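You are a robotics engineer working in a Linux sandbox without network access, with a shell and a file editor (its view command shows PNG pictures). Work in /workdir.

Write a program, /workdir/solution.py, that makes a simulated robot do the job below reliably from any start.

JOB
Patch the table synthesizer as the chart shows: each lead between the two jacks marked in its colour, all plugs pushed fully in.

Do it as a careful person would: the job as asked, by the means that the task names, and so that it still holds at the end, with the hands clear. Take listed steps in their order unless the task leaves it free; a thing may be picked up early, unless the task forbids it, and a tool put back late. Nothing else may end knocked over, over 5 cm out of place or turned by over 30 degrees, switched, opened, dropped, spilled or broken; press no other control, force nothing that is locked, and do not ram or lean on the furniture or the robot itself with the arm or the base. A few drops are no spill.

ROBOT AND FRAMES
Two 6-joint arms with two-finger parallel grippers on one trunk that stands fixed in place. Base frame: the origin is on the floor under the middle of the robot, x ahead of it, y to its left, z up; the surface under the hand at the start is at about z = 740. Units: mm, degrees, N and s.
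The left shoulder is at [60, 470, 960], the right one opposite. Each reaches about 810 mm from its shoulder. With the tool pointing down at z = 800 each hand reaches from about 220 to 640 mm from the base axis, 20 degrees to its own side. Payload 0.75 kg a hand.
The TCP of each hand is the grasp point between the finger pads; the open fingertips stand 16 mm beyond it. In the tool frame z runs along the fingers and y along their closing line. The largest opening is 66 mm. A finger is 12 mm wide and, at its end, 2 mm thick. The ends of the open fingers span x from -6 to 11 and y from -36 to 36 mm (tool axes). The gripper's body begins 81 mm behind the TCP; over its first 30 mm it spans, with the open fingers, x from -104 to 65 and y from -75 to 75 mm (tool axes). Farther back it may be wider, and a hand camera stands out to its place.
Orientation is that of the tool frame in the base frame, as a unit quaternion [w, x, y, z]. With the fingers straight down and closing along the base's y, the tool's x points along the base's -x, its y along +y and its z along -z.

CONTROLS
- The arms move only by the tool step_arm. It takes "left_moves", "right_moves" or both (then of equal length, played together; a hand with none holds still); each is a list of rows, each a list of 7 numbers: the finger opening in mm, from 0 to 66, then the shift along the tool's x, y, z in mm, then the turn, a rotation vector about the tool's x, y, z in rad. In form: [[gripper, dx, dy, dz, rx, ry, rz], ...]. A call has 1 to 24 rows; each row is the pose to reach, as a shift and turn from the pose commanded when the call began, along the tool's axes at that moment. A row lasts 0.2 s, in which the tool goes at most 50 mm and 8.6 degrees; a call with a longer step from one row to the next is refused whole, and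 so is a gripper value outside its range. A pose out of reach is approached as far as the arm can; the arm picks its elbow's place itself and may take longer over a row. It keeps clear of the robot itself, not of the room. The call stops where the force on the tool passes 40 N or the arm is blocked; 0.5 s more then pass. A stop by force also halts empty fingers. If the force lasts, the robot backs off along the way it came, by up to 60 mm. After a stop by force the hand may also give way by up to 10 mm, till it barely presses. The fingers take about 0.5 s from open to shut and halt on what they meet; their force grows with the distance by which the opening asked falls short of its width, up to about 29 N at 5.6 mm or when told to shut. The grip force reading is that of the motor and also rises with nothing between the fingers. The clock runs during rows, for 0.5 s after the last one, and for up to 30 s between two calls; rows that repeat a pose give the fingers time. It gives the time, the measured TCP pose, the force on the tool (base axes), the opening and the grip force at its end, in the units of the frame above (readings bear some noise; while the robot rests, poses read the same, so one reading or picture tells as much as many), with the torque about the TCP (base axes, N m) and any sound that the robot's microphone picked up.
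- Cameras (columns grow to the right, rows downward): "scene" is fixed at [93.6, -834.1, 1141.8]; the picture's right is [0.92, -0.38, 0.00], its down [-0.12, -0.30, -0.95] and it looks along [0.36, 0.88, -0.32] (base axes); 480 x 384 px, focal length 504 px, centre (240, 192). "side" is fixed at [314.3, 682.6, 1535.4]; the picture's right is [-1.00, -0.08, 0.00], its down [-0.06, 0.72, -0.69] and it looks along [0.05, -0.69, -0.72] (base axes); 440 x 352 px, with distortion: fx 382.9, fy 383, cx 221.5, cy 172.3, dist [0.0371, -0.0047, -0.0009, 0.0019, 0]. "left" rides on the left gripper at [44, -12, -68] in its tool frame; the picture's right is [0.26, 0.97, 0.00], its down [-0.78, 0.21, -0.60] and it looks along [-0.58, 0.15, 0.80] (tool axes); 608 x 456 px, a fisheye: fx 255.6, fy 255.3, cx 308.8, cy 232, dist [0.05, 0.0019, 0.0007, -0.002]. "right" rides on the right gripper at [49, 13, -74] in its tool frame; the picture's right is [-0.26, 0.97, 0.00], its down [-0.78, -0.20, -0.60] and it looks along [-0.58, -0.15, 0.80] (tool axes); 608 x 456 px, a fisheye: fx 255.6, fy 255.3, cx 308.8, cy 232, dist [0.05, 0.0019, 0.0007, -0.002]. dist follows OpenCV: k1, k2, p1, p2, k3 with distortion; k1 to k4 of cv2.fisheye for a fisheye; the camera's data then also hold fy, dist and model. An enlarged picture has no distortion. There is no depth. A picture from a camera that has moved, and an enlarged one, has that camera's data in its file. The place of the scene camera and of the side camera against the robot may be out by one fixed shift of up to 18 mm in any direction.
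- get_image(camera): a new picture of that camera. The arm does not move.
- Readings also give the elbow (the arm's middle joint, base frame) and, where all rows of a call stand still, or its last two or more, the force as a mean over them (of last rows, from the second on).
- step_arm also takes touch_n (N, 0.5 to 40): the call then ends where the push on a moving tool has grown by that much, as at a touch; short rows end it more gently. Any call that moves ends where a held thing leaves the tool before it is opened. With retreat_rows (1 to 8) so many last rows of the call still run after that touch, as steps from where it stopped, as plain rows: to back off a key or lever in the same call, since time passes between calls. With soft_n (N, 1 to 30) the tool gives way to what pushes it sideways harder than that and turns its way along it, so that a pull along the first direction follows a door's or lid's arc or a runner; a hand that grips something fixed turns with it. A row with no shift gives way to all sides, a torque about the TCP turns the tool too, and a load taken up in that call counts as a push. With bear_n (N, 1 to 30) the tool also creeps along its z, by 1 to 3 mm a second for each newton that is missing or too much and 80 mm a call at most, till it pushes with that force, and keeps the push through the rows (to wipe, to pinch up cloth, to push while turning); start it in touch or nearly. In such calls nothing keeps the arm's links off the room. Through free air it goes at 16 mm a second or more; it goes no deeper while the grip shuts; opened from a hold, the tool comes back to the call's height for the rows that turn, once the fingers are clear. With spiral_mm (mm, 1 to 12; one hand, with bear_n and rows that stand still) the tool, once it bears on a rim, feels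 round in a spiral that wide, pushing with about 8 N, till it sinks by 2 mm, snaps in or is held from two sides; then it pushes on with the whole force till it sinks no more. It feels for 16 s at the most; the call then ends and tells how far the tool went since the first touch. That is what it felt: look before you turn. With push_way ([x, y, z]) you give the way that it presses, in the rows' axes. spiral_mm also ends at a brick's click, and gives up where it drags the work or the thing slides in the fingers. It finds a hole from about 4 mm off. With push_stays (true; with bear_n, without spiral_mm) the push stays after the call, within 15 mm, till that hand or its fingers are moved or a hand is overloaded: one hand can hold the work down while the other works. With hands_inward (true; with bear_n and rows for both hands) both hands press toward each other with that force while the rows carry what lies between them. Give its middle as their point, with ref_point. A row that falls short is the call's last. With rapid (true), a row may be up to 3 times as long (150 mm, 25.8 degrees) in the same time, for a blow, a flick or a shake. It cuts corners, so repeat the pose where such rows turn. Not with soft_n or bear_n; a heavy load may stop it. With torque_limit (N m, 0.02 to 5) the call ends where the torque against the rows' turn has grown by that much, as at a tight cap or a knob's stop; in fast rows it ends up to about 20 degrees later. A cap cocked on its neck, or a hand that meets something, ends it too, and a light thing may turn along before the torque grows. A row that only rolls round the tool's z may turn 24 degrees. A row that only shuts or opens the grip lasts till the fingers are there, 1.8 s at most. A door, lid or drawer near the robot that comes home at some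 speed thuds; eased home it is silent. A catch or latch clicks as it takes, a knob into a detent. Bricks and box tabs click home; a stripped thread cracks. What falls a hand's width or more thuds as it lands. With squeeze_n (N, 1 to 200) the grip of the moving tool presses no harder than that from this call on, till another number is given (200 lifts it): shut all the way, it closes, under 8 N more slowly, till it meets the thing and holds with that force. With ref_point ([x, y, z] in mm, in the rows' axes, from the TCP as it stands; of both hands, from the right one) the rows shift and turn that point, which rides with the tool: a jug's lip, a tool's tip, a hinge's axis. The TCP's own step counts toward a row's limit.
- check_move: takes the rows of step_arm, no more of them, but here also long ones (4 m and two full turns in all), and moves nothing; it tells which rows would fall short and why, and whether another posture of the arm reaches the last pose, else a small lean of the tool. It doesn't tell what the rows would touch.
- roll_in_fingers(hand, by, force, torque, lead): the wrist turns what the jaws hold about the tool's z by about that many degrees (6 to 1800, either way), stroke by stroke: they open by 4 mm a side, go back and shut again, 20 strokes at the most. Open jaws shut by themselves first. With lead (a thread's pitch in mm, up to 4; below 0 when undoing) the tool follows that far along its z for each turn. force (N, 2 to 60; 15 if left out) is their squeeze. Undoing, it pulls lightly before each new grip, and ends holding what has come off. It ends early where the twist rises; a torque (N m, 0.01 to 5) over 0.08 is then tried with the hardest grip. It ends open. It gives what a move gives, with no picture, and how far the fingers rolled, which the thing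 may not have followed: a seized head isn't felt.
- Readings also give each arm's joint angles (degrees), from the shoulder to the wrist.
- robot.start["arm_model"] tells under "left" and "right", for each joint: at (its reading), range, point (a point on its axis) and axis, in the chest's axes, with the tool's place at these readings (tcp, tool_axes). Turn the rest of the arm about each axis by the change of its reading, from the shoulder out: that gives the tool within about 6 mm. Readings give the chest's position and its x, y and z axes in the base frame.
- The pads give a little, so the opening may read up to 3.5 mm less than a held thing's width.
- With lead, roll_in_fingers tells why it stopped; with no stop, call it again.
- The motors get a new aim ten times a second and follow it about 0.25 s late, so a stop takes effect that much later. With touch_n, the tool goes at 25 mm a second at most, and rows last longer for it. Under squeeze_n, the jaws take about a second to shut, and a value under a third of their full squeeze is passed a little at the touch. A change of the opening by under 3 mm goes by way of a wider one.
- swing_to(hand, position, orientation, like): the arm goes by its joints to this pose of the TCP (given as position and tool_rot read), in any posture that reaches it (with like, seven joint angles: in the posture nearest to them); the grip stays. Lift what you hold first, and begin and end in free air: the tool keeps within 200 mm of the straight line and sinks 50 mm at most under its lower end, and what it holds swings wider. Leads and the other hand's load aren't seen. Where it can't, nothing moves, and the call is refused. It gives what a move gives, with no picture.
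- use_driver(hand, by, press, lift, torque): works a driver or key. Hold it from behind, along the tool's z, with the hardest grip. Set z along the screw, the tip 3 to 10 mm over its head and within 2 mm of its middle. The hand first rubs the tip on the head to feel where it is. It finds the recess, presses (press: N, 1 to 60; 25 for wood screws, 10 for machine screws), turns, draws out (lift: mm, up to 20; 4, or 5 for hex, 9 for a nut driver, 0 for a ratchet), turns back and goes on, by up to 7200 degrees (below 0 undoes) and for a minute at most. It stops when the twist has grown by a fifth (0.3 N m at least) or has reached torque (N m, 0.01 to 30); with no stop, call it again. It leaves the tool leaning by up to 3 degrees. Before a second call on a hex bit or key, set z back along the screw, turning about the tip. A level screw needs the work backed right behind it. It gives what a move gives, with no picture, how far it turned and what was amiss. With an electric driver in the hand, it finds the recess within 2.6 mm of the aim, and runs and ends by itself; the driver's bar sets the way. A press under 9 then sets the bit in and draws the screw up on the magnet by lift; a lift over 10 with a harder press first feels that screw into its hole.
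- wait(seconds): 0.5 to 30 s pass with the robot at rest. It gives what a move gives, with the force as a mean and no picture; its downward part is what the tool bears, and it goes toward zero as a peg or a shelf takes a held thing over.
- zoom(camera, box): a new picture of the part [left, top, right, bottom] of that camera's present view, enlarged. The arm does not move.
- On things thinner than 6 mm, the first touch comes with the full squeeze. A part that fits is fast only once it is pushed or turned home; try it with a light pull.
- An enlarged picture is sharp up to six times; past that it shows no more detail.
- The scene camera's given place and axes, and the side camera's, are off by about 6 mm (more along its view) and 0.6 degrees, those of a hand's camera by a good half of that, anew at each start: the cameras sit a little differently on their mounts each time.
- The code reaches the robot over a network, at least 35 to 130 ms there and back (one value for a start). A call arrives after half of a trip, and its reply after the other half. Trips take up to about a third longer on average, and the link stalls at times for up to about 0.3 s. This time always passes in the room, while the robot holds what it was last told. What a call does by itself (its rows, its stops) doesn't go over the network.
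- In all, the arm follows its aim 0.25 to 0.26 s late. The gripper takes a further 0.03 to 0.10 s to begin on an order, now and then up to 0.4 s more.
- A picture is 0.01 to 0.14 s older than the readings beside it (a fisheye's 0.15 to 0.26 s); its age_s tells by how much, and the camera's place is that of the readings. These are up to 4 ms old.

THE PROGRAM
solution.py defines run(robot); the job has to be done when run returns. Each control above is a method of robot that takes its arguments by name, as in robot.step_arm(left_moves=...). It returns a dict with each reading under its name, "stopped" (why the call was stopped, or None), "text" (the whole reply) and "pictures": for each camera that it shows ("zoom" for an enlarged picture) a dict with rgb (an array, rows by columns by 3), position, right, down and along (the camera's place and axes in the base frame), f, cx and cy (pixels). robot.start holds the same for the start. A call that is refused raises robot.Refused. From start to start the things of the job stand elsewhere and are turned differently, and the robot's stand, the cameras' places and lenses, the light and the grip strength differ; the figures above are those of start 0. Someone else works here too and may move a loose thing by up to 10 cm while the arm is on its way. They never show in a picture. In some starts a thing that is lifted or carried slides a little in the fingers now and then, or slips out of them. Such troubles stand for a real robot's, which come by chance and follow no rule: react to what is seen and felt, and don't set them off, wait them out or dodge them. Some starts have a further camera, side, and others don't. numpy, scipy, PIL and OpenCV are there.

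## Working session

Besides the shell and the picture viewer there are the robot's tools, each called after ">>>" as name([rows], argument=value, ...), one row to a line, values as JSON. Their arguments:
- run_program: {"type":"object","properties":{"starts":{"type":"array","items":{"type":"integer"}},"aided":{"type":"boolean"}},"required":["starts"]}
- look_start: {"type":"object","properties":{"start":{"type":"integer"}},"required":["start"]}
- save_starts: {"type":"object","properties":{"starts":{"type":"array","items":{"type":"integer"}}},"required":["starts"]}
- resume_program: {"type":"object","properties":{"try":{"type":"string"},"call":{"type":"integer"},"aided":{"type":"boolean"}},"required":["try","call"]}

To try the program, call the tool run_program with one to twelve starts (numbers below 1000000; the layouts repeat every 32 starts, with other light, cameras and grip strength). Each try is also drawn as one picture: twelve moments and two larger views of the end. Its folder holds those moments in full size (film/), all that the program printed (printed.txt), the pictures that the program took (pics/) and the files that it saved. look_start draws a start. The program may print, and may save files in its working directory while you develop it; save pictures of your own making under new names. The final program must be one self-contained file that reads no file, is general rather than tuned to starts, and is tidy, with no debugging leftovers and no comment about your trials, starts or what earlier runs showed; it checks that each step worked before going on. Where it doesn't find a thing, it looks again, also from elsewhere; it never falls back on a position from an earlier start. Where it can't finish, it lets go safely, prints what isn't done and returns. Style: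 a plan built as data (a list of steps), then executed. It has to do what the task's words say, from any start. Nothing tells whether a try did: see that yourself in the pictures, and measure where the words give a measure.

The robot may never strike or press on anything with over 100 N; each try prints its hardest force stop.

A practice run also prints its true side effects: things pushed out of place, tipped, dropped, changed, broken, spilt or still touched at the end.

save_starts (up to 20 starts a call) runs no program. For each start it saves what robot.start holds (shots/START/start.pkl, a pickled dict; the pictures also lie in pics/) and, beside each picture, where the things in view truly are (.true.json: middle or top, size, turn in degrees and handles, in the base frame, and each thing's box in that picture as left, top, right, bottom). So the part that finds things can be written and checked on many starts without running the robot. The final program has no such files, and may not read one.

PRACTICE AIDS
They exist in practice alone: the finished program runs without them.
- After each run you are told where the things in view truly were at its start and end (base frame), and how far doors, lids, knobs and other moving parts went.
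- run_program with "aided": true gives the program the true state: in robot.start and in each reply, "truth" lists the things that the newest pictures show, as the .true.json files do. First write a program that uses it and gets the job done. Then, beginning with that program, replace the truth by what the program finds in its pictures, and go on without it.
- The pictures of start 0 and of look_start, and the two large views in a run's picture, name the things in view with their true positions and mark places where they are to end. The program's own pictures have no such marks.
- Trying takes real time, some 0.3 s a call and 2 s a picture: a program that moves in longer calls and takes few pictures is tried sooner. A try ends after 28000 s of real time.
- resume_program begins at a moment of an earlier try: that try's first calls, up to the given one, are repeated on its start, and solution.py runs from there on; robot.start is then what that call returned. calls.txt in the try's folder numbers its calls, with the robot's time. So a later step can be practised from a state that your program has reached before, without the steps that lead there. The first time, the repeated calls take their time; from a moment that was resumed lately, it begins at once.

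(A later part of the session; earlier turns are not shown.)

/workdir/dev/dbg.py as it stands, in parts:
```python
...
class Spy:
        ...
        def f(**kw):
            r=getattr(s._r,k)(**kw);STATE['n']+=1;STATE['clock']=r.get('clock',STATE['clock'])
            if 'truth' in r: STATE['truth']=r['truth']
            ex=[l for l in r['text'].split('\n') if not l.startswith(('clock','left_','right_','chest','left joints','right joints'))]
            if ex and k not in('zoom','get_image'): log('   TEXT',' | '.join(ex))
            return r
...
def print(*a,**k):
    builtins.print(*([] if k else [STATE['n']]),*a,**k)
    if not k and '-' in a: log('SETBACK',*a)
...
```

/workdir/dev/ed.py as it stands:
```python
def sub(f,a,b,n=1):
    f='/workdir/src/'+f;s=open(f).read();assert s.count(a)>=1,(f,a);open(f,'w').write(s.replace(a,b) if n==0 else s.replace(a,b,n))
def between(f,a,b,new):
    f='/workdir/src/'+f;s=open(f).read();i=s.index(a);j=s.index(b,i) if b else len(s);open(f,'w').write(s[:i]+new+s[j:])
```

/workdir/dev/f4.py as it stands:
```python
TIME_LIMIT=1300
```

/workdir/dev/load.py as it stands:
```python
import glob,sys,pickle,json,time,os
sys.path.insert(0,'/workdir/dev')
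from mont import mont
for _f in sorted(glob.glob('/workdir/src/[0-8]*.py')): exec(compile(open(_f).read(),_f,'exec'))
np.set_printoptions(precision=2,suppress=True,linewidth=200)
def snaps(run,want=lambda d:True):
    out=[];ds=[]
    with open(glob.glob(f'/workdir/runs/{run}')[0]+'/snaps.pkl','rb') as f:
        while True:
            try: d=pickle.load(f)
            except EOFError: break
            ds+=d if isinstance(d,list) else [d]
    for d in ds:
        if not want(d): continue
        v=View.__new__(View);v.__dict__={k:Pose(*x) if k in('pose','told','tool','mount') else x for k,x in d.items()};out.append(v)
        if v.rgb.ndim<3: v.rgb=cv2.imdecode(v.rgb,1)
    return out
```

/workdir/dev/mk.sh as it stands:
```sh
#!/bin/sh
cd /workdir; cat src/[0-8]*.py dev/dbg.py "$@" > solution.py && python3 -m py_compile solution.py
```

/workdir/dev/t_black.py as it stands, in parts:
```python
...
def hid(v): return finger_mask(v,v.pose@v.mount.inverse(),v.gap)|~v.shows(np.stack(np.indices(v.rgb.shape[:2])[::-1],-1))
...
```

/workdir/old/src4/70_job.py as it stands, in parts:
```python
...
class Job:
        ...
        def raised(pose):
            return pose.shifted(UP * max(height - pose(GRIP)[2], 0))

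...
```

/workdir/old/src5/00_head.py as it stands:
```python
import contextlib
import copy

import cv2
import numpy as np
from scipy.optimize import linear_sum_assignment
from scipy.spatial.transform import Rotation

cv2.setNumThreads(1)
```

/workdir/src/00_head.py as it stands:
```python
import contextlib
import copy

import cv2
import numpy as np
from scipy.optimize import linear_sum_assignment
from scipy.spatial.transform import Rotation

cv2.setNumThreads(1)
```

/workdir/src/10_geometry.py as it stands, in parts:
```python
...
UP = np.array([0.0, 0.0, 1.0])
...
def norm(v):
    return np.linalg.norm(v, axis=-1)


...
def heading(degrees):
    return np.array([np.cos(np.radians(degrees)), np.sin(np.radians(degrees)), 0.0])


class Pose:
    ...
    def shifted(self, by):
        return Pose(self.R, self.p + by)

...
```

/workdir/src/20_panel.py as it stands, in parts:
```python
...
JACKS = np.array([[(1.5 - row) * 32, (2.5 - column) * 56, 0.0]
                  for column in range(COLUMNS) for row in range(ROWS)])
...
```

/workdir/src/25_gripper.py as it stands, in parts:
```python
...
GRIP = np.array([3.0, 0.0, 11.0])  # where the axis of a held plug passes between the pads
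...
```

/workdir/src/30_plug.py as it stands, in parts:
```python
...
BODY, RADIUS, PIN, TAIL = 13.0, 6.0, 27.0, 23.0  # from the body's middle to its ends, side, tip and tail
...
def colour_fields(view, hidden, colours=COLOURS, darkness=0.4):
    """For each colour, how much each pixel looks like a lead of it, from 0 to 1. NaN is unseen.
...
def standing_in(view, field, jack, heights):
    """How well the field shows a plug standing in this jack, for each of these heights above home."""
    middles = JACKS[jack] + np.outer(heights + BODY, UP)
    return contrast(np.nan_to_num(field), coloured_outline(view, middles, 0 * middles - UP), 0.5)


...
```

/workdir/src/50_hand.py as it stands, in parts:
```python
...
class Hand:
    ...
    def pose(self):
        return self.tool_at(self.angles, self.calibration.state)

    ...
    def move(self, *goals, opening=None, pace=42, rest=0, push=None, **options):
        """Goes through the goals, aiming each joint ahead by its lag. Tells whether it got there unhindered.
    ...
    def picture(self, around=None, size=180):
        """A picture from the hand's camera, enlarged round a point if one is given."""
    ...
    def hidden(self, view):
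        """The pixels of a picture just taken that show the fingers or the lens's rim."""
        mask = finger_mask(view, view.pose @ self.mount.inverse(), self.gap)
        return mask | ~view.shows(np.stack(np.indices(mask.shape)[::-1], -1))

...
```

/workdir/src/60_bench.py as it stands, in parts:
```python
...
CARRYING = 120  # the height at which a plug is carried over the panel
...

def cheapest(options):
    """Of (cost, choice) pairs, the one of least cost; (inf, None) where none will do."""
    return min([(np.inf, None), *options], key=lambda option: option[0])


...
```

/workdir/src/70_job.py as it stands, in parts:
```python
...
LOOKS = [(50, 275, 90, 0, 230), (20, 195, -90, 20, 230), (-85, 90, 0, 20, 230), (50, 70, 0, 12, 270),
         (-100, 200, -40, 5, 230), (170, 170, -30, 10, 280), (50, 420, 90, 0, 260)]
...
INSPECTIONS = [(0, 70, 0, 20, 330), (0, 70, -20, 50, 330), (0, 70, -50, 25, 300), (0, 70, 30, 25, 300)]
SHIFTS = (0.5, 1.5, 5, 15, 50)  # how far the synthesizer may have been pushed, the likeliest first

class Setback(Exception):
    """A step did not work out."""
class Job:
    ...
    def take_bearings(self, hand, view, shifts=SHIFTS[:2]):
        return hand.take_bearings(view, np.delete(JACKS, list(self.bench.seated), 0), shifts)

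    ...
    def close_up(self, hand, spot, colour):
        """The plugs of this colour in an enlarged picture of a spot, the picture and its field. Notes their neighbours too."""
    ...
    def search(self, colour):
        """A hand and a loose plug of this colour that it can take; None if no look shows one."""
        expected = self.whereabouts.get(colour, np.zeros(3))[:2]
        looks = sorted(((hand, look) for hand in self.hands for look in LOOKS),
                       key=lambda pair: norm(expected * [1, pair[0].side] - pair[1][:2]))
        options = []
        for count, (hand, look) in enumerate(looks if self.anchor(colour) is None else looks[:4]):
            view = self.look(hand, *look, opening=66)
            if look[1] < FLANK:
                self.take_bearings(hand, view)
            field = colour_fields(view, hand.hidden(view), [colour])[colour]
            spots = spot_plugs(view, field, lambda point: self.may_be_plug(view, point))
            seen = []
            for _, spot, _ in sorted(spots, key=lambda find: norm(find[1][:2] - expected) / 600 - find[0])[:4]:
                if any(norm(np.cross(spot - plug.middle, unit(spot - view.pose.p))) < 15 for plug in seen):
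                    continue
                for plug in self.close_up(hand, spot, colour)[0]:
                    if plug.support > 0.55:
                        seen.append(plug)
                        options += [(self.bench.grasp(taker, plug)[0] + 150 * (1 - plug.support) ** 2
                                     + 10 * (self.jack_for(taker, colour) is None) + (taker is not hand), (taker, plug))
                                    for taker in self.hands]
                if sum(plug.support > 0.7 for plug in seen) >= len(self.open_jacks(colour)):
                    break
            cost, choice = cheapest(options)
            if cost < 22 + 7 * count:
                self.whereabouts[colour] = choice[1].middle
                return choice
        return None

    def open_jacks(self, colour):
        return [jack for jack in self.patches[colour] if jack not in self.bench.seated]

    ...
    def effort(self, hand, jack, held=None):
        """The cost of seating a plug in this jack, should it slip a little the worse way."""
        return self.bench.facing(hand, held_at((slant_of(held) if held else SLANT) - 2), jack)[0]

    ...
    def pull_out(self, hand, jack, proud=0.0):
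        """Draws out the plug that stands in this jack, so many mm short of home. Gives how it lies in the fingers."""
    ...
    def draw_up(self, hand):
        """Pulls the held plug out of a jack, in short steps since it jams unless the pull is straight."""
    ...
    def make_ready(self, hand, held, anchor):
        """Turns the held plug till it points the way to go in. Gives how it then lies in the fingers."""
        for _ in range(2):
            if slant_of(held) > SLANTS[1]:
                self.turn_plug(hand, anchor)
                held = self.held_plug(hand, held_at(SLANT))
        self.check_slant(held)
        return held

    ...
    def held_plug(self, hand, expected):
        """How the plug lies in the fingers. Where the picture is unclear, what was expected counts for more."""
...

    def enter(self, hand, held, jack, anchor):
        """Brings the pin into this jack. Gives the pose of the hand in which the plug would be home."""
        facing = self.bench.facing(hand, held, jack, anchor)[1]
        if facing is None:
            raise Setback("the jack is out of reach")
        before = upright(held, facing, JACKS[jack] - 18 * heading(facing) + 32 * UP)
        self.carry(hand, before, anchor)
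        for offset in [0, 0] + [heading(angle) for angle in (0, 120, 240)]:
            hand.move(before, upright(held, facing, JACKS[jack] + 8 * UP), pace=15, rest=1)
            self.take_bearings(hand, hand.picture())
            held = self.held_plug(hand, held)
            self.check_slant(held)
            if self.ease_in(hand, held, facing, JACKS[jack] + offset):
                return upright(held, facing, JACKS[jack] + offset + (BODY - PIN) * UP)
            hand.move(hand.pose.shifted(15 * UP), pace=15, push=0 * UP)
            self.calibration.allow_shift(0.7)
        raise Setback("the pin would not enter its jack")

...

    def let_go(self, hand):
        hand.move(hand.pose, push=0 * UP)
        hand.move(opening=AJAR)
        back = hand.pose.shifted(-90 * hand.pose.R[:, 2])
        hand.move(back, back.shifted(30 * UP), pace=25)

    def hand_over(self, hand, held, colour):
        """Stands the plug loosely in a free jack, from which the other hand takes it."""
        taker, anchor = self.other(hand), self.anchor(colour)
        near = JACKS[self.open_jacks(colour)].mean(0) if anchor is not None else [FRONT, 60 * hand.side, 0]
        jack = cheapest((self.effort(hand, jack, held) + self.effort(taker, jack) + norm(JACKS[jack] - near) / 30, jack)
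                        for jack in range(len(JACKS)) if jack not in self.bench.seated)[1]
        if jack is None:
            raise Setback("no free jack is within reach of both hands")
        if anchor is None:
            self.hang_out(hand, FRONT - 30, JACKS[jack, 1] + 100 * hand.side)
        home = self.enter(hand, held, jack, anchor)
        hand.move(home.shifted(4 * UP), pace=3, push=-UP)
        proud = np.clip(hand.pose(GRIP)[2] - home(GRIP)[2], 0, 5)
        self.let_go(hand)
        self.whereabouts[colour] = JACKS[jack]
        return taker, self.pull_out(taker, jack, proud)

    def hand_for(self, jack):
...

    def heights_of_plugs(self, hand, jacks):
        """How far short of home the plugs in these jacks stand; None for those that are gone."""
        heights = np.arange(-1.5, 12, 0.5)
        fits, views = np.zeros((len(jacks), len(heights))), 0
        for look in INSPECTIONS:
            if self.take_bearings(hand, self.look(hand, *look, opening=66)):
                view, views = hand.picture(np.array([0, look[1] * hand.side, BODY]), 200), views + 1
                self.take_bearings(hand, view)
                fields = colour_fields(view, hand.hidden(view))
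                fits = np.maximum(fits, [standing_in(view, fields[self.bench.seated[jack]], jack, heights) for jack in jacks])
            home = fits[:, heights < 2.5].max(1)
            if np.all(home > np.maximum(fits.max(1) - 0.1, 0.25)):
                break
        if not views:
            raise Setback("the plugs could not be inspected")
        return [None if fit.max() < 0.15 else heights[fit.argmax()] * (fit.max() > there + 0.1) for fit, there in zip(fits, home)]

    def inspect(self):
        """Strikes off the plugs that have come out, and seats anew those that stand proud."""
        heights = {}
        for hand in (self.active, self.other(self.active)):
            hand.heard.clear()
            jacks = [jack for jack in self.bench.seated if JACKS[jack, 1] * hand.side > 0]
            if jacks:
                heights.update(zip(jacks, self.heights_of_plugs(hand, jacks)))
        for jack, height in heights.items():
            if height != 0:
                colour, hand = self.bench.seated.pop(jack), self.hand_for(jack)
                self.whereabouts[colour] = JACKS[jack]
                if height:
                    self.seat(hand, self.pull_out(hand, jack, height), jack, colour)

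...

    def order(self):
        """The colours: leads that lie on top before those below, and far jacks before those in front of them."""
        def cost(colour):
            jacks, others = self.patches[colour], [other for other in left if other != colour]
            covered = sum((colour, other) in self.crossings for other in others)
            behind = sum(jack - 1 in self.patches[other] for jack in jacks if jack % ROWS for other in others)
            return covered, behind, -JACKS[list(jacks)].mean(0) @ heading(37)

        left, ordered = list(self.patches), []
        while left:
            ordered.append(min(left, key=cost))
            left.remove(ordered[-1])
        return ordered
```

View /workdir/view/a.png

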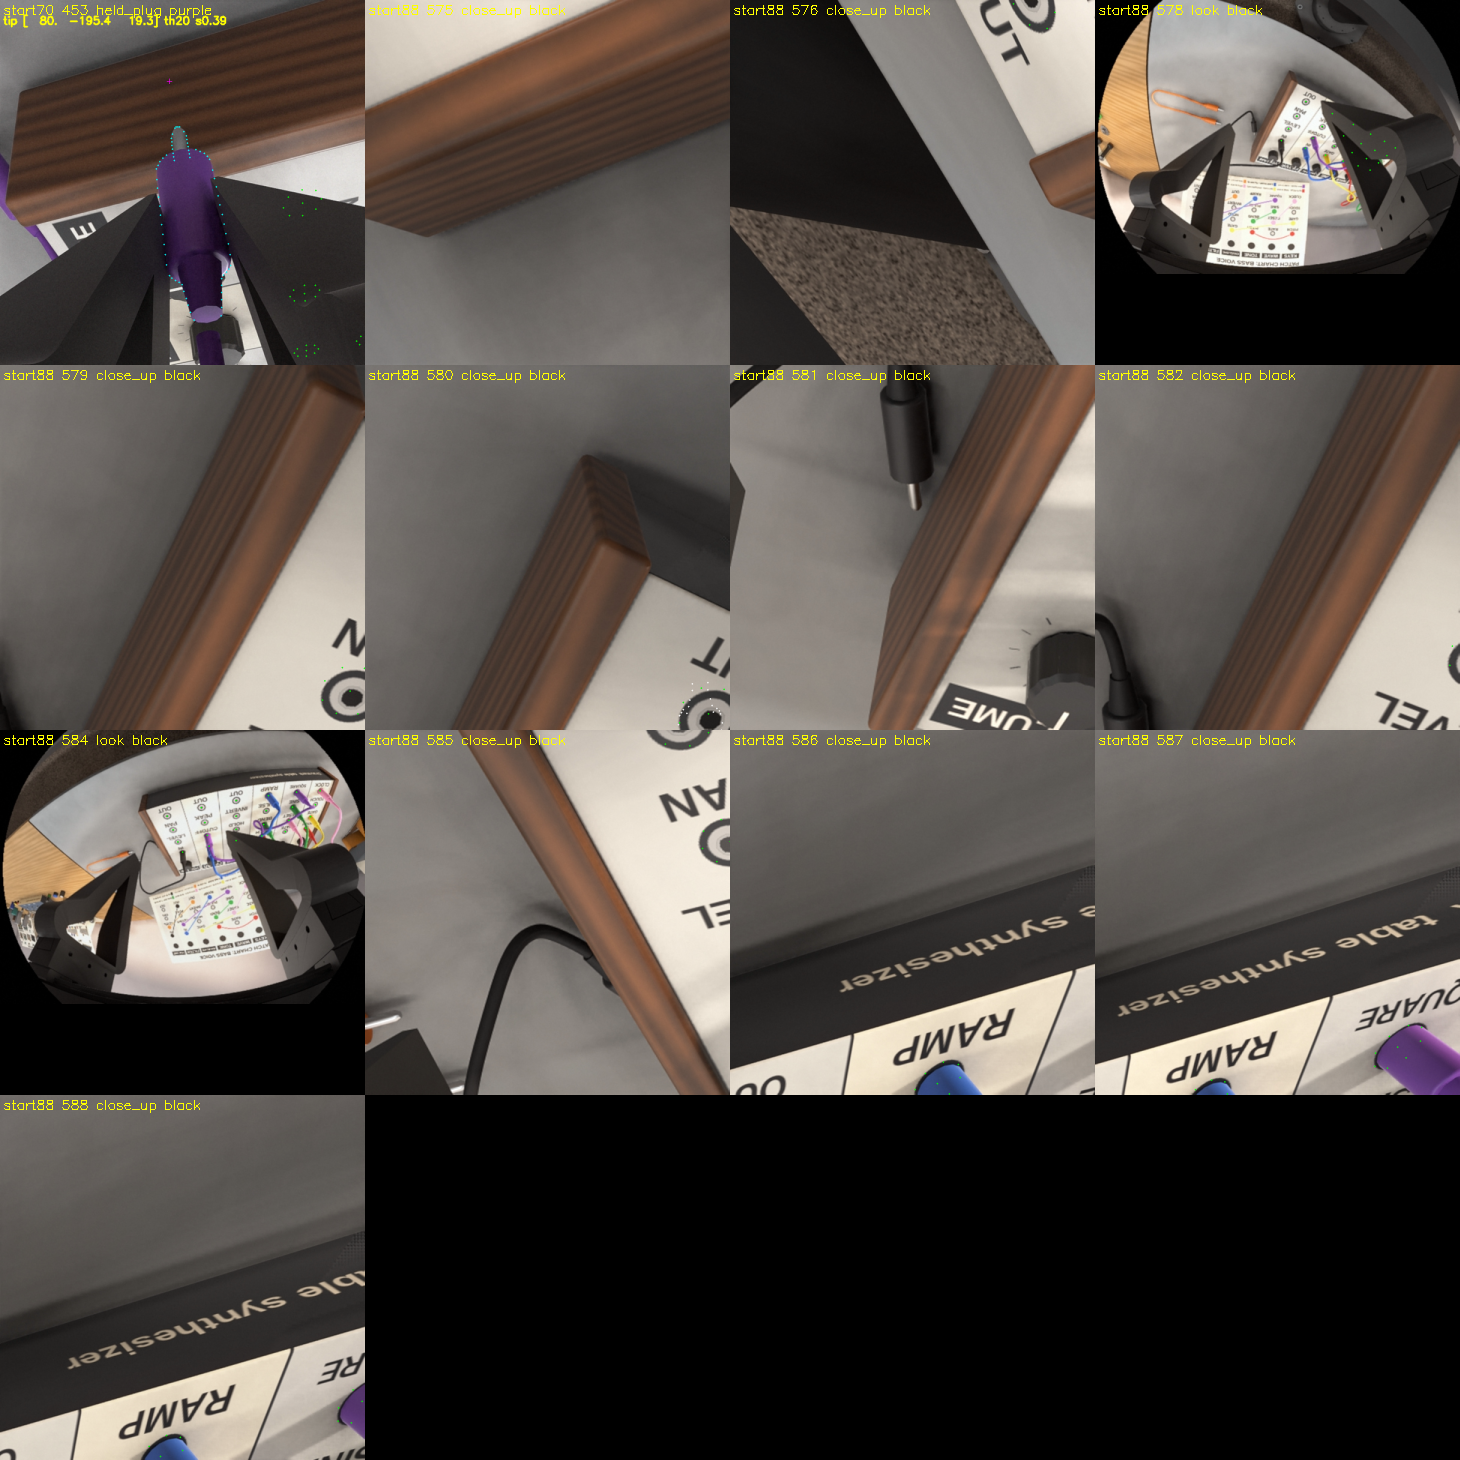

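```bash
cd /workdir; sed -n 28,62p src/30_plug.py; sed -n 116,180p src/30_plug.py; cat dev/t_black.py dev/ed.py; grep -c "close_up.*black" runs/020*/log.txt
```

```text
    hue, saturation, value = np.moveaxis(balanced_hsv(view.rgb), -1, 0)
    chroma, scale, fields = saturation * value, view.focal[0] / (view.pose.p[2] - TABLE), {}
    for colour in colours:
        if colour == "black":
            backdrop = np.where(hidden | (chroma > 0.2), np.median(value[~hidden]), value)
            backdrop = cv2.morphologyEx(backdrop, cv2.MORPH_OPEN, square(4 * scale))
            backdrop = cv2.morphologyEx(backdrop, cv2.MORPH_CLOSE, square(32 * scale))
            dark = np.maximum(1 - value / (backdrop + 1e-3), 0) * np.clip((0.05 + 0.25 * value - chroma) / 0.03, 0, 1) * ~hidden
            dark = cv2.morphologyEx(cv2.morphologyEx(dark, cv2.MORPH_OPEN, square(scale)), cv2.MORPH_CLOSE, square(4 * scale))
            darkest = cv2.dilate(cv2.blur(dark, square(4 * scale).shape), square(14 * scale))
            field = np.clip((dark / np.clip(darkest, darkness, 0.7) - 0.55) / 0.25, 0, 1)
        else:
            low, high, faint, full = PALETTE[colour]
            off = np.abs((hue - (low + high) / 2 + 180) % 360 - 180) - (high - low) / 2
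            field = np.clip(1 - off / 6, 0, 1) * np.clip((np.minimum(saturation, chroma / 0.12) - faint) / (full - faint), 0, 1)
            strongest = cv2.dilate(chroma * (field > 0.5), square(view.focal[0] / 60))
            field = np.minimum(1.5 * field, 1) * np.clip(chroma / np.maximum(0.75 * strongest, 0.05), 0, 1)
            sheen = (value > 0.88) & (off < 20) & (saturation > 0.03)
            field = np.where(sheen, cv2.morphologyEx(field, cv2.MORPH_CLOSE, square(9 * scale)), field)
        fields[colour] = np.where(hidden, np.float32("nan"), field)
    return fields


def crossings(fields):
    """The pairs of colours (lower, upper) of leads that lie across each other: the upper cuts the lower in pieces."""
    shadows = cv2.dilate(np.uint8(np.any([fields[colour] > 0.5 for colour in PALETTE], 0)), np.ones((17, 17)))
    pieces = {}
    for colour, field in fields.items():
        labels = cv2.connectedComponents(cv2.erode(np.uint8(field > 0.8), np.ones((2, 2))))[1]
        areas = np.bincount(labels.ravel(), 1 - 1.3 * (colour == "black") * shadows.ravel())
        pieces[colour] = labels * (areas[labels] > 60)
    halos = {colour: cv2.dilate(np.uint8(labels > 0), np.ones((9, 9))) for colour, labels in pieces.items()}
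    cuts = {(a, b): len(np.unique(pieces[a][halos[b] * pieces[a] > 0])) for a in fields for b in fields}
    return {(a, b) for a, b in cuts if cuts[a, b] > cuts[b, a]}

def height_of(middles, axes):
    """How far the lowest points of plugs lie above the table or the panel."""
    ends = middles[..., None, :] + np.array([[-BODY], [BODY], [PIN]]) * axes[..., None, :]
    radii = np.array([RADIUS, RADIUS, 1]) * np.hypot(axes[..., :1], axes[..., 1:2])
    return np.min(ends[..., 2] - radii - ground_under(ends), -1)


def unrest(middles, axes):
    """How unlikely it is that plugs rest like this: sunk in, afloat or with the pin raised."""
    return 0.06 * np.tanh(np.abs(height_of(middles, axes)) / 20) + 0.2 * np.maximum(axes[..., 2], 0) ** 2


def plug_of(values):
    """The middle and the axis of plugs given as x, y, z, bearing and dip."""
    bearing, dip = values[..., 3], values[..., 4]
    return values[..., :3], np.stack([np.cos(bearing) * np.cos(dip), np.sin(bearing) * np.cos(dip), -np.sin(dip)], -1)


def spot_plugs(view, field, plausible):
    """The thick spots of the field at plausible places, the likeliest first: score, place and guesses at a plug."""
    thickness = cv2.distanceTransform(np.uint8(np.nan_to_num(field) > 0.5), cv2.DIST_L2, 5)
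    cells, radii = peaks(cv2.GaussianBlur(thickness, (0, 0), 1), 1.8, 7)
    spots = view.on_level(cells[:, ::-1], RADIUS)
    spots = np.where(ground_under(spots)[:, None] < 0, view.on_level(cells[:, ::-1], TABLE + RADIUS), spots)
    sizes = (radii + 0.5) * norm(spots - view.pose.p) / view.focal[0]
    dips, bearings, along = np.meshgrid((0, 0.4, 0.8, 1.2), np.arange(24) * np.pi / 12, (-7, 0, 7), indexing="ij")
    found = []
    for index in np.argsort(np.abs(sizes - 6.5)):
        spot, sight = spots[index], spots[index] - view.pose.p
        if not (3.8 < sizes[index] < 15 and plausible(spot)) or any(norm(spot - other[1]) < 8 for other in found):
            continue
        guesses = np.stack(np.broadcast_arrays(*spot, bearings, dips), -1)
        guesses[..., :3] += along[..., None] * plug_of(guesses)[1] + 18 * dips[..., None] * sight / sight[2]
        guesses = guesses.reshape(4, 72, 5)
        scores = contrast(field, coloured_outline(view, *plug_of(guesses)), 2.5)
        ahead = np.cos(guesses[..., 3] - guesses[0, np.argmax(scores.max(0)), 3]) > 0
        best = [guesses[range(4), np.argmax(scores + 9 * half, 1)] for half in (ahead, ~ahead)]
        found.append((scores.max(), spot, np.concatenate(best)))
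        if len(found) == 25:
            break
    return sorted((find for find in found if find[0] > 0.38), key=lambda find: -find[0])


def find_plugs(view, field, plausible):
    """The loose plugs that the field of an enlarged picture shows, the surest first."""
    def outline(values):
        return coloured_outline(view, *plug_of(values))

    starts = [guesses for _, _, guesses in spot_plugs(view, field, plausible)[:5]]
    if not starts:
        return []
    values = fit_outline(outline, field, np.concatenate(starts), [20, 20, 20, 0.4, 0.25], (5, 4, 3, 2, 1.5, 1, 0.7, 0.5))
    supports = contrast(field, outline(values), 0.35) - unrest(*plug_of(values))
    plugs = []
    for index in np.argsort(-supports):
        middle, axis = plug_of(values[index])
        sight, height = middle - view.pose.p, height_of(middle, axis)
        if norm(sight) > 170 and abs(height) < 0.06 * -sight[2]:  # from afar the ground tells the distance better
            middle = middle - sight * height / sight[2]
        apart = [norm(np.cross(plug.at([-8, 0, 8]) - middle, unit(sight))).min() > 8 for plug in plugs]
        if supports[index] > 0.4 and all(apart):
            plugs.append(Plug(middle, axis, supports[index]))
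    return plugs


from load import *
def sq(p): return np.ones((int(p)//2*2+3,)*2)
def black(view,hidden,mode):
    hue,saturation,value=np.moveaxis(balanced_hsv(view.rgb),-1,0)
    chroma,scale=saturation*value,view.focal[0]/(view.pose.p[2]-TABLE)
    backdrop=np.where(hidden|(chroma>0.2),np.median(value[~hidden]),value)
    backdrop=cv2.morphologyEx(backdrop,cv2.MORPH_OPEN,sq(4*scale))
    backdrop=cv2.morphologyEx(backdrop,cv2.MORPH_CLOSE,sq(32*scale))
    grey=np.clip((0.05+0.25*value-chroma)/0.03,0,1)
    if mode==0:
        field=np.clip((0.62-value/(backdrop+1e-3))/0.17,0,1)*grey
        field=cv2.morphologyEx(cv2.morphologyEx(field,cv2.MORPH_OPEN,sq(scale)),cv2.MORPH_CLOSE,sq(4*scale))
    else:
        lo,a,w,op=mode
        dark=np.maximum(1-value/(backdrop+1e-3),0)*grey*~hidden
        if op: dark=cv2.morphologyEx(dark,cv2.MORPH_OPEN,np.ones((int(scale)//2*2+op,)*2))
        dark=cv2.morphologyEx(dark,cv2.MORPH_CLOSE,sq(4*scale))
        top=np.clip(cv2.dilate(cv2.blur(dark,sq(4*scale).shape),sq(14*scale)),lo,0.7)
        field=np.clip((dark/top-a)/w,0,1)
    return np.where(hidden,np.float32('nan'),field.astype(np.float32))
def hid(v): return finger_mask(v,v.pose@v.mount.inverse(),v.gap)|~v.shows(np.stack(np.indices(v.rgb.shape[:2])[::-1],-1))
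import re
if __name__=='__main__':
  modes=[0,(.4,.5,.3,1),(.4,.55,.25,3),(.35,.45,.35,1)]
  for s in (14,2,29,19):
    run='016_start%d'%s;log=open(f'../runs/{run}/log.txt').read()
    tr=[(int(m[1]),np.array(m[2].split(),float)) for m in re.finditer(r'^\[(\d+) .*<< search \[black\] -> \[., Plug\(\[([^]]*)\]',log,re.M)]
    if s==19: tr.append((372,np.array([72,-207,-47.])));tr.sort(key=lambda t:t[0])
    for v in snaps(run,lambda d:d['tag']=='black' and d['by'] in('look','plugs_near')):
        t=[p for n,p in tr if n+4>=v.n]
        if not t: continue
        t=t[0];u=v.project(t)
        if not v.shows(u,15): continue
        h=hid(v)
        if h[int(u[1]),int(u[0])]: continue
        ok=lambda p:-230<p[0]<320 and abs(p[1])<520 and norm(np.cross(np.r_[KNOBS+7*UP,[JACKS[20]+7*UP,JACKS[20]+20*UP]]-p,unit(p-v.pose.p))).min()>8
        out=[]
        for m in modes:
            f=black(v,h,m);d=lambda p:norm(np.cross(p-t,unit(t-v.pose.p)))
            if v.by=='look':
                sp=spot_plugs(v,f,ok);r=[(i,round(float(x[0]),2)) for i,x in enumerate(sp) if d(x[1])<18];out.append('%s/%d'%(r[0] if r else '-',len(sp)))
            else:
                pl=find_plugs(v,f,ok);out.append(' '.join(('%.2f z%.0f'%(p.support,p.middle[2]) if d(p.middle)<10 else '(%.2f)'%p.support) for p in pl))
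        print(s,v.n,v.by[:4],' | '.join('%-22s'%o for o in out))
def sub(f,a,b,n=1):
    f='/workdir/src/'+f;s=open(f).read();assert s.count(a)>=1,(f,a);open(f,'w').write(s.replace(a,b) if n==0 else s.replace(a,b,n))
def between(f,a,b,new):
    f='/workdir/src/'+f;s=open(f).read();i=s.index(a);j=s.index(b,i) if b else len(s);open(f,'w').write(s[:i]+new+s[j:])
runs/020_start70/log.txt:17
runs/020_start75/log.txt:45
runs/020_start88/log.txt:43
runs/020_start98/log.txt:6
```

```bash
cd /workdir; cp -r src old/src6; cd dev; cat > e1.py <<'E'
from ed import *
sub('60_bench.py','''def cheapest(options):''','''def hindrance(ends, jack):
    """How much a lead between these two jacks is in the way of a hand that reaches over it for a third."""
    xs, ys, _ = JACKS[sorted(ends, reverse=True)].T
    distance = JACKS[jack, 0] - np.interp(JACKS[jack, 1], ys, xs, np.inf, np.inf)
    return (1 + (JACKS[jack, 1] in ys)) * np.exp(-distance / 40) if distance > -8 else 0


def cheapest(options):''')
sub('00_head.py','import copy\n','import copy\nimport itertools\n')
between('70_job.py','    def order(self):',None,'''    def order(self):
        """The colours: leads that lie on top before those below, and far jacks before the leads in front of them."""
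        harm = {(first, then): 9 * ((first, then) in self.crossings)
                + sum(hindrance(self.patches[first], jack) for jack in self.patches[then])
                for first, then in itertools.permutations(self.patches, 2)}
        return min(itertools.permutations(self.patches), key=lambda order: sum(map(harm.get, itertools.combinations(order, 2))))


''')
sub('70_job.py','''        jack = cheapest((self.effort(hand, jack, held) + self.effort(taker, jack) + norm(JACKS[jack] - near) / 30, jack)
''','''        leads = [ends for other, ends in self.patches.items() if not self.open_jacks(other)]
        jack = cheapest((self.effort(hand, jack, held) + self.effort(taker, jack) + norm(JACKS[jack] - near) / 30
                         + 30 * sum(hindrance(ends, jack) for ends in leads), jack)
''')
sub('70_job.py','''        hand.move(home.shifted(4 * UP), pace=3, push=-UP)
        proud = np.clip(hand.pose(GRIP)[2] - home(GRIP)[2], 0, 5)
        self.let_go(hand)
        self.whereabouts[colour] = JACKS[jack]
        return taker, self.pull_out(taker, jack, proud)
''','''        for force in (1, 4, 7):
            hand.move(home.shifted(4 * UP), pace=3, push=-force * UP)
            proud = hand.pose(GRIP)[2] - home(GRIP)[2]
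            if proud < 8:
                break
        self.let_go(hand)
        self.whereabouts[colour] = JACKS[jack]
        return taker, self.pull_out(taker, jack, np.clip(proud, 0, 5))
''')
sub('70_job.py','''    def enter(self, hand, held, jack, anchor):
        """Brings the pin into this jack. Gives the pose of the hand in which the plug would be home."""''','''    def enter(self, hand, held, jack, anchor, side=180):
        """Brings the pin into this jack from one side. Gives the pose of the hand in which the plug would be home."""''')
sub('70_job.py','JACKS[jack] - 18 * heading(facing) + 32 * UP','JACKS[jack] + 18 * heading(facing + side) + 32 * UP')
between('70_job.py','        for _ in range(2):\n            hand.heard.discard("snap")','    def let_go','''        for side, pushes in SEATINGS:
            hand.heard.discard("snap")
            home = self.enter(hand, held, jack, self.anchor(colour), side)
            for force, wiggle in pushes:
                hand.move(home, pace=3, push=np.array([wiggle, -wiggle * hand.side, -force]))
                if "snap" in hand.heard:
                    self.bench.seated[jack] = colour
                    self.let_go(hand)
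                    return
            self.draw_up(hand)
            hand.move(raised(hand.pose, CARRYING), pace=25)
            held = self.held_plug(hand, held)
        raise Setback("the plug would not snap home")

''')
sub('70_job.py','''the likeliest first
''','''the likeliest first
# Tries at seating a plug: the side from which it comes, which changes in case it trapped a lead, and the pushes (down, aside).
SEATINGS = [(180, [(10, 0), (15, 0)]), (55, [(10, 0), (15, 0)]), (-55, [(10, 0), (15, 3), (15, -3), (21, 0)])]
''')
sub('70_job.py','''        expected = self.whereabouts.get(colour, np.zeros(3))[:2]
        looks = sorted(((hand, look) for hand in self.hands for look in LOOKS),
                       key=lambda pair: norm(expected * [1, pair[0].side] - pair[1][:2]))
        options = []
        for count, (hand, look) in enumerate(looks if self.anchor(colour) is None else looks[:4]):
''','''        def distance(point, hand, look):
            return norm(point[:2] * [1, hand.side] - look[:2])

        expected, anchor, options = self.whereabouts.get(colour, np.zeros(3))[:2], self.anchor(colour), []
        looks = [pair for pair in itertools.product(self.hands, LOOKS) if anchor is None or distance(JACKS[anchor], *pair) < 310]
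        for count, (hand, look) in enumerate(sorted(looks, key=lambda pair: distance(expected, *pair))):
''')
E
python3 e1.py; sed -n '/def search/,/def open_jacks/p' ../src/70_job.py; grep -h "<< search.*None" ../runs/01[4-9]*/log.txt ../runs/02*/log.txt | cut -c1-80
```

```text
    def search(self, colour):
        """A hand and a loose plug of this colour that it can take; None if no look shows one."""
        def distance(point, hand, look):
            return norm(point[:2] * [1, hand.side] - look[:2])

        expected, anchor, options = self.whereabouts.get(colour, np.zeros(3))[:2], self.anchor(colour), []
        looks = [pair for pair in itertools.product(self.hands, LOOKS) if anchor is None or distance(JACKS[anchor], *pair) < 310]
        for count, (hand, look) in enumerate(sorted(looks, key=lambda pair: distance(expected, *pair))):
            view = self.look(hand, *look, opening=66)
            if look[1] < FLANK:
                self.take_bearings(hand, view)
            field = colour_fields(view, hand.hidden(view), [colour])[colour]
            spots = spot_plugs(view, field, lambda point: self.may_be_plug(view, point))
            seen = []
            for _, spot, _ in sorted(spots, key=lambda find: norm(find[1][:2] - expected) / 600 - find[0])[:4]:
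                if any(norm(np.cross(spot - plug.middle, unit(spot - view.pose.p))) < 15 for plug in seen):
                    continue
                for plug in self.close_up(hand, spot, colour)[0]:
                    if plug.support > 0.55:
                        seen.append(plug)
                        options += [(self.bench.grasp(taker, plug)[0] + 150 * (1 - plug.support) ** 2
                                     + 10 * (self.jack_for(taker, colour) is None) + (taker is not hand), (taker, plug))
                                    for taker in self.hands]
                if sum(plug.support > 0.7 for plug in seen) >= len(self.open_jacks(colour)):
                    break
            cost, choice = cheapest(options)
            if cost < 22 + 7 * count:
                self.whereabouts[colour] = choice[1].middle
                return choice
        return None

    def open_jacks(self, colour):
[372 441.0 1230] << search [black] -> None cpu 2.16
[662 749.2 2269] << search [orange] -> None cpu 3.25
[736 953.0 1999] << search [purple] -> None cpu 0.77
[201 273.8 472] << search [pink] -> None cpu 1.74
[409 566.5 956] << search [red] -> None cpu 0.76
[825 1025.5 2223] << search [blue] -> None cpu 2.02
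[852 1067.5 2361] << search [blue] -> None cpu 0.82
[588 716.9 1578] << search [black] -> None cpu 3.40
```

```bash
cd /workdir/dev; cat > e2.py <<'E'
from ed import *
sub('70_job.py','*pair) < 310]','*pair) < 260]')
sub('70_job.py','if cost < 22 + 7 * count:','if cost < 22 + 7 * count and (anchor is None or cost < 50):')
between('70_job.py','    def heights_of_plugs','    def inspect','''    def heights_of_plugs(self, hand, jacks):
        """How far short of home the plugs in these jacks stand; infinite for those that are gone."""
        steps, fits = np.arange(-1.5, 12, 0.25), []
        for look in INSPECTIONS:
            if self.take_bearings(hand, self.look(hand, *look, opening=66)):
                view = hand.picture(np.array([0, look[1] * hand.side, BODY]), 200)
                self.take_bearings(hand, view)
                fields = colour_fields(view, hand.hidden(view))
                fits.append([standing_in(view, fields[self.bench.seated[jack]], jack, steps) for jack in jacks])
                fit = np.linalg.norm(np.maximum(fits, 0), axis=0) - 0.01 * np.abs(steps)
                heights = np.where(fit.max(1) > 0.17, steps[fit.argmax(1)], np.inf)
                if len(fits) > 1 and heights.max() < PLAY and fit.max(1).min() > 0.3:
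                    break
        if not fits:
            raise Setback("the plugs could not be inspected")
        return heights

''')
sub('70_job.py','''            if height != 0:
''','''            if height > PLAY:
''')
sub('70_job.py','''                if height:
''','''                if np.isfinite(height):
''')
sub('70_job.py','''SHIFTS = ''','''PLAY = 1.9  # how far short of home a plug that is home may seem to stand
SHIFTS = ''')
E
python3 e2.py; cat > t_insp2.py <<'E'
from load import *
from t_black import hid
P=dict(red=(0,8),yellow=(1,12),pink=(3,5),green=(6,9),blue=(11,16),purple=(7,17),black=(19,20),orange=(15,21))
J={j:c for c,js in P.items() for j in js}
steps=np.arange(-1.5,12,.25)
for run in sys.argv[1:]:
  last=None
  for v in snaps(run,lambda d:not d['fisheye'] and d['by']=='heights_of_plugs'):
    if last is None or v.hand!=last.hand or v.n>last.n+4: fits=[]
    last=v;F=colour_fields(v,hid(v));js=[j for j in sorted(J) if (j<12)==(v.hand=='left')]
    fits.append([standing_in(v,F[J[j]],j,steps) for j in js])
    fit=np.linalg.norm(np.maximum(fits,0),axis=0)-0.01*np.abs(steps)
    if len(fits)>1: print(run[-7:],v.n,len(fits),' '.join('%d:%.1f/%d'%(j,steps[f.argmax()],100*f.max()) for j,f in zip(js,fit)))
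E
python3 t_insp2.py 020_start98 020_start88 020_start70 020_start75 018_start45 018_start66
```

```text
start98 830 2 12:3.2/50 15:-0.2/110 16:0.0/45 17:0.2/81 19:-1.0/99 20:-0.8/43 21:0.2/69
start88 740 2 12:0.2/38 15:-0.2/86 16:0.2/54 17:0.0/65 19:-0.8/96 20:-1.5/19 21:-0.2/44
start88 743 3 12:0.0/46 15:-0.2/99 16:0.2/73 17:0.0/90 19:-0.8/117 20:-1.0/49 21:0.0/75
start70 650 2 0:0.5/54 1:0.0/55 3:0.2/116 5:0.2/59 6:0.0/64 7:0.0/99 8:-0.5/46 9:-0.2/60 11:0.0/0
start70 653 3 0:0.8/88 1:0.0/79 3:0.2/132 5:0.2/82 6:0.0/90 7:0.0/122 8:-0.2/62 9:-0.2/68 11:0.0/0
start70 656 4 0:0.8/100 1:0.0/95 3:0.2/152 5:0.0/95 6:0.0/117 7:0.0/143 8:-0.2/71 9:-0.2/76 11:0.0/0
start70 774 2 12:0.0/49 15:0.2/115 16:0.8/51 17:0.0/85 19:-0.8/100 20:-0.8/48 21:0.0/97
start70 781 2 0:0.5/53 1:0.0/63 3:0.0/104 5:-0.2/55 6:-0.2/70 7:-0.2/103 8:-0.5/28 9:-0.2/58 11:0.0/0
start70 784 3 0:0.5/87 1:0.0/85 3:0.0/123 5:-0.2/79 6:-0.2/92 7:0.0/125 8:-0.2/49 9:-0.2/66 11:0.0/0
start70 1015 2 12:0.2/55 15:1.5/104 16:0.0/0 17:1.5/39 19:-0.8/94 20:-1.0/52 21:0.0/86
start75 712 2 12:0.0/80 15:0.0/0 16:0.8/36 17:0.0/69 19:-1.5/36 20:-0.8/68 21:0.0/0
start75 719 2 0:-0.8/38 1:0.2/63 3:0.0/101 5:0.0/77 6:0.0/67 7:0.0/89 8:0.0/54 9:0.0/73 11:0.0/0
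start75 722 3 0:-0.2/68 1:0.5/78 3:0.0/124 5:0.0/100 6:0.0/89 7:0.0/113 8:0.0/72 9:0.0/93 11:0.0/0
start75 725 4 0:-0.2/81 1:0.2/92 3:0.0/139 5:0.0/105 6:0.2/99 7:0.0/125 8:0.0/83 9:0.0/112 11:0.0/0
start75 837 2 12:-0.2/70 15:-0.2/97 16:1.0/36 17:0.2/71 19:-1.2/86 20:-0.8/45 21:0.0/86
start45 723 2 0:0.0/60 1:-0.2/63 3:0.0/114 5:0.2/58 6:0.0/82 7:0.2/97 8:0.0/40 9:0.0/79 11:0.0/95
```

```bash
cd /workdir; sed -i 's/fit.max(1) > 0.17/fit.max(1) > 0.23/' src/70_job.py; sed -i 's/TIME_LIMIT=1300/TIME_LIMIT=1500/' dev/f4.py; sh dev/mk.sh dev/f4.py; cd dev; cat t_mock.py | head -60; timeout 550 python3 t_mock.py "[(508,0,795,8),(384,-23,795,0)]" 2>&1 | tail -12 | cut -c1-600; cat > t_ord.py <<'E'
from load import *
P=dict(red=(0,8),yellow=(1,12),pink=(3,5),green=(6,9),blue=(11,16),purple=(7,17),black=(19,20),orange=(15,21))
j=Job.__new__(Job);j.patches=P
for c in [[],[('red','orange')],[('red','green')],[('yellow','blue')],[('yellow','black')],[('pink','black')],[('purple','orange')],[('red','orange'),('orange','purple')],[('red','orange'),('yellow','blue')]]:
    j.crossings=set(c);t=time.time();print(c,j.order(),round(time.time()-t,2))
E
python3 t_ord.py
```

```text
# kinematic dry run with perception stubbed
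import os,sys,pickle,numpy as np
os.makedirs('/tmp/mock',exist_ok=True);os.chdir('/tmp/mock')
G={};exec(compile(open('/workdir/solution.py').read(),'/workdir/solution.py','exec'),G);globals().update({k:v for k,v in G.items() if k not in('print',)})
G['WATCH']=0;G['dump']=lambda:None
S=pickle.load(open('/workdir/shots/2/start.pkl','rb'))
class R:
    class Refused(Exception): pass
    def __init__(s):
        s.start=S;s.r={k:v for k,v in S.items()};s.r['text']='snap'
    def step_arm(s,**k):
        for h in('left','right'):
            if h+'_moves' in k:
                rows=np.array(k[h+'_moves']);assert len(rows)<=24
                d=np.diff(np.r_[np.zeros((1,7)),rows],axis=0);assert norm(d[:,1:4]).max()<=50
                P=Pose(Rotation.from_quat(np.roll(s.r[h+'_tool_rot'],-1)).as_matrix(),s.r[h+'_position'])@Pose(turn(rows[-1,4:]),rows[-1,1:4])
                s.r[h+'_tool_rot']=np.roll(Rotation.from_matrix(P.R).as_quat(),1);s.r[h+'_position']=P.p;s.r[h+'_finger_gap']=max(rows[-1,0],10.6);s.r['clock']+=.2*len(rows)+.7
        return dict(s.r)
    def get_image(s,camera): return S
    def zoom(s,camera,box): return {'text':'','pictures':{'zoom':S['pictures'][camera]}}
PAT=dict(red=(0,8),yellow=(1,12),pink=(3,5),green=(6,9),blue=(11,16),purple=(7,17),black=(19,20),orange=(15,21))
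AT=dict(blue=(-35,250),yellow=(40,280),black=(100,250),pink=(195,210),green=(-60,-260),red=(0,-240),orange=(60,-280),purple=(170,-270))
Linkage.lags=lambda s,q:np.zeros((2,6));Linkage.give=lambda s,q,f:0*q
Hand.take_bearings=lambda *a:True;Hand.sight_fingertips=lambda s:(1,s.mount.inverse()(GRIP))
Job.held_plug=lambda s,h,e:held_at(float(rng.uniform(34,47)));Job.sight=lambda s,h,p,c:p;Job.survey=lambda s,h:None
def rc(s): s.patches=PAT
Job.read_chart=rc
G['standing_in']=lambda v,f,j,h:np.exp(-h**2)
def search(s,c):
    a=s.anchor(c)
    if a is None: p=Plug([*AT[c],-49],[0,-np.sign(AT[c][1]),0])
    else:
        w=s.whereabouts[c];sd=np.sign(w[1]);p=Plug([w[0],sd*205,-33],[0,sd*.6,-.8])
    h=s.hands[int(p.middle[1]<0)];s.look(h,*LOOKS[1],opening=66);return h,p
Job.search=search
_f=Bench.facing;_i=Job.__init__
def facing(s,h,held,j,a=None):
    r=_f(s,h,held,j,a)
    if sys._getframe(1).f_code.co_name in('enter','pull_out'): OUT.append('%d%s%s(%.0f)'%(j,h.name[0],r[1],r[0]))
    return r
Bench.facing=facing
def init(s,r): _i(s,r);s.calibration.state[:4]=PAN
Job.__init__=init
rng=np.random.default_rng(0)
for PAN in eval(sys.argv[1]):
    OUT=[];r=R();G['run'](r);print(PAN,'%.0f s'%r.r['clock'],*OUT)
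438 patch black - the plug is out of reach
441 patch black - the plug is out of reach
444 patch black - the plug is out of reach
447 patch black - the plug is out of reach
450 patch orange - the plug is out of reach
453 patch orange - the plug is out of reach
456 patch orange - the plug is out of reach
459 patch orange - the plug is out of reach
475 Not patched: red, orange, green, purple, black
(508, 0, 795, 8) 623 s 1l-60(1) 12l-78(4) 5l-84(2) 3l-90(2) 11l-114(4) 16l-96(3) 7l-96(3) 7r12(0) 19r-30(1)
1006 All leads are patched.
(384, -23, 795, 0) 800 s 8r12(0) 0r24(0) 1l0(0) 12l-6(0) 5l-18(0) 3l-12(0) 9r12(0) 6r12(0) 11l-18(0) 16l-24(1) 17r12(0) 7r12(0) 15l-18(0) 15r12(0) 20r6(0) 19r12(0) 21r6(0) 15r12(0)
[] ('red', 'yellow', 'pink', 'green', 'blue', 'purple', 'black', 'orange') 0.08
[('red', 'orange')] ('black', 'orange', 'red', 'yellow', 'pink', 'green', 'blue', 'purple') 0.08
[('red', 'green')] ('pink', 'green', 'red', 'yellow', 'blue', 'purple', 'black', 'orange') 0.08
[('yellow', 'blue')] ('red', 'pink', 'green', 'blue', 'yellow', 'purple', 'black', 'orange') 0.08
[('yellow', 'black')] ('red', 'black', 'yellow', 'pink', 'green', 'blue', 'purple', 'orange') 0.08
[('pink', 'black')] ('red', 'yellow', 'black', 'pink', 'green', 'blue', 'purple', 'orange') 0.08
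[('purple', 'orange')] ('red', 'yellow', 'pink', 'green', 'blue', 'black', 'orange', 'purple') 0.08
[('red', 'orange'), ('orange', 'purple')] ('pink', 'green', 'blue', 'purple', 'black', 'orange', 'red', 'yellow') 0.08
[('red', 'orange'), ('yellow', 'blue')] ('blue', 'black', 'orange', 'red', 'yellow', 'pink', 'green', 'purple') 0.08
```

```bash
cd /workdir/dev; timeout 550 python3 t_mock.py "[(508,0,795,.15),(520,20,795,-.15)]" 2>&1 | tail -6 | cut -c1-600
```

```text
1156 patch pink - the plug is out of reach
1160 patch pink - the plug is out of reach
1164 patch pink - the plug is out of reach
1168 patch pink - the plug is out of reach
1184 Not patched: pink
(520, 20, 795, -0.15) 904 s 19r12(0) 19l-18(0) 0l6(0) 8l-12(0) 1l0(0) 12l-12(0) 9r48(1) 10r30(0) 10l-12(0) 6l0(0) 11l-12(0) 17l-24(1) 17r12(0) 16r24(0) 17r12(0) 7r60(2) 15l-12(0) 15r12(0) 20r12(0) 19r12(0) 21r12(0) 15r12(0)
```

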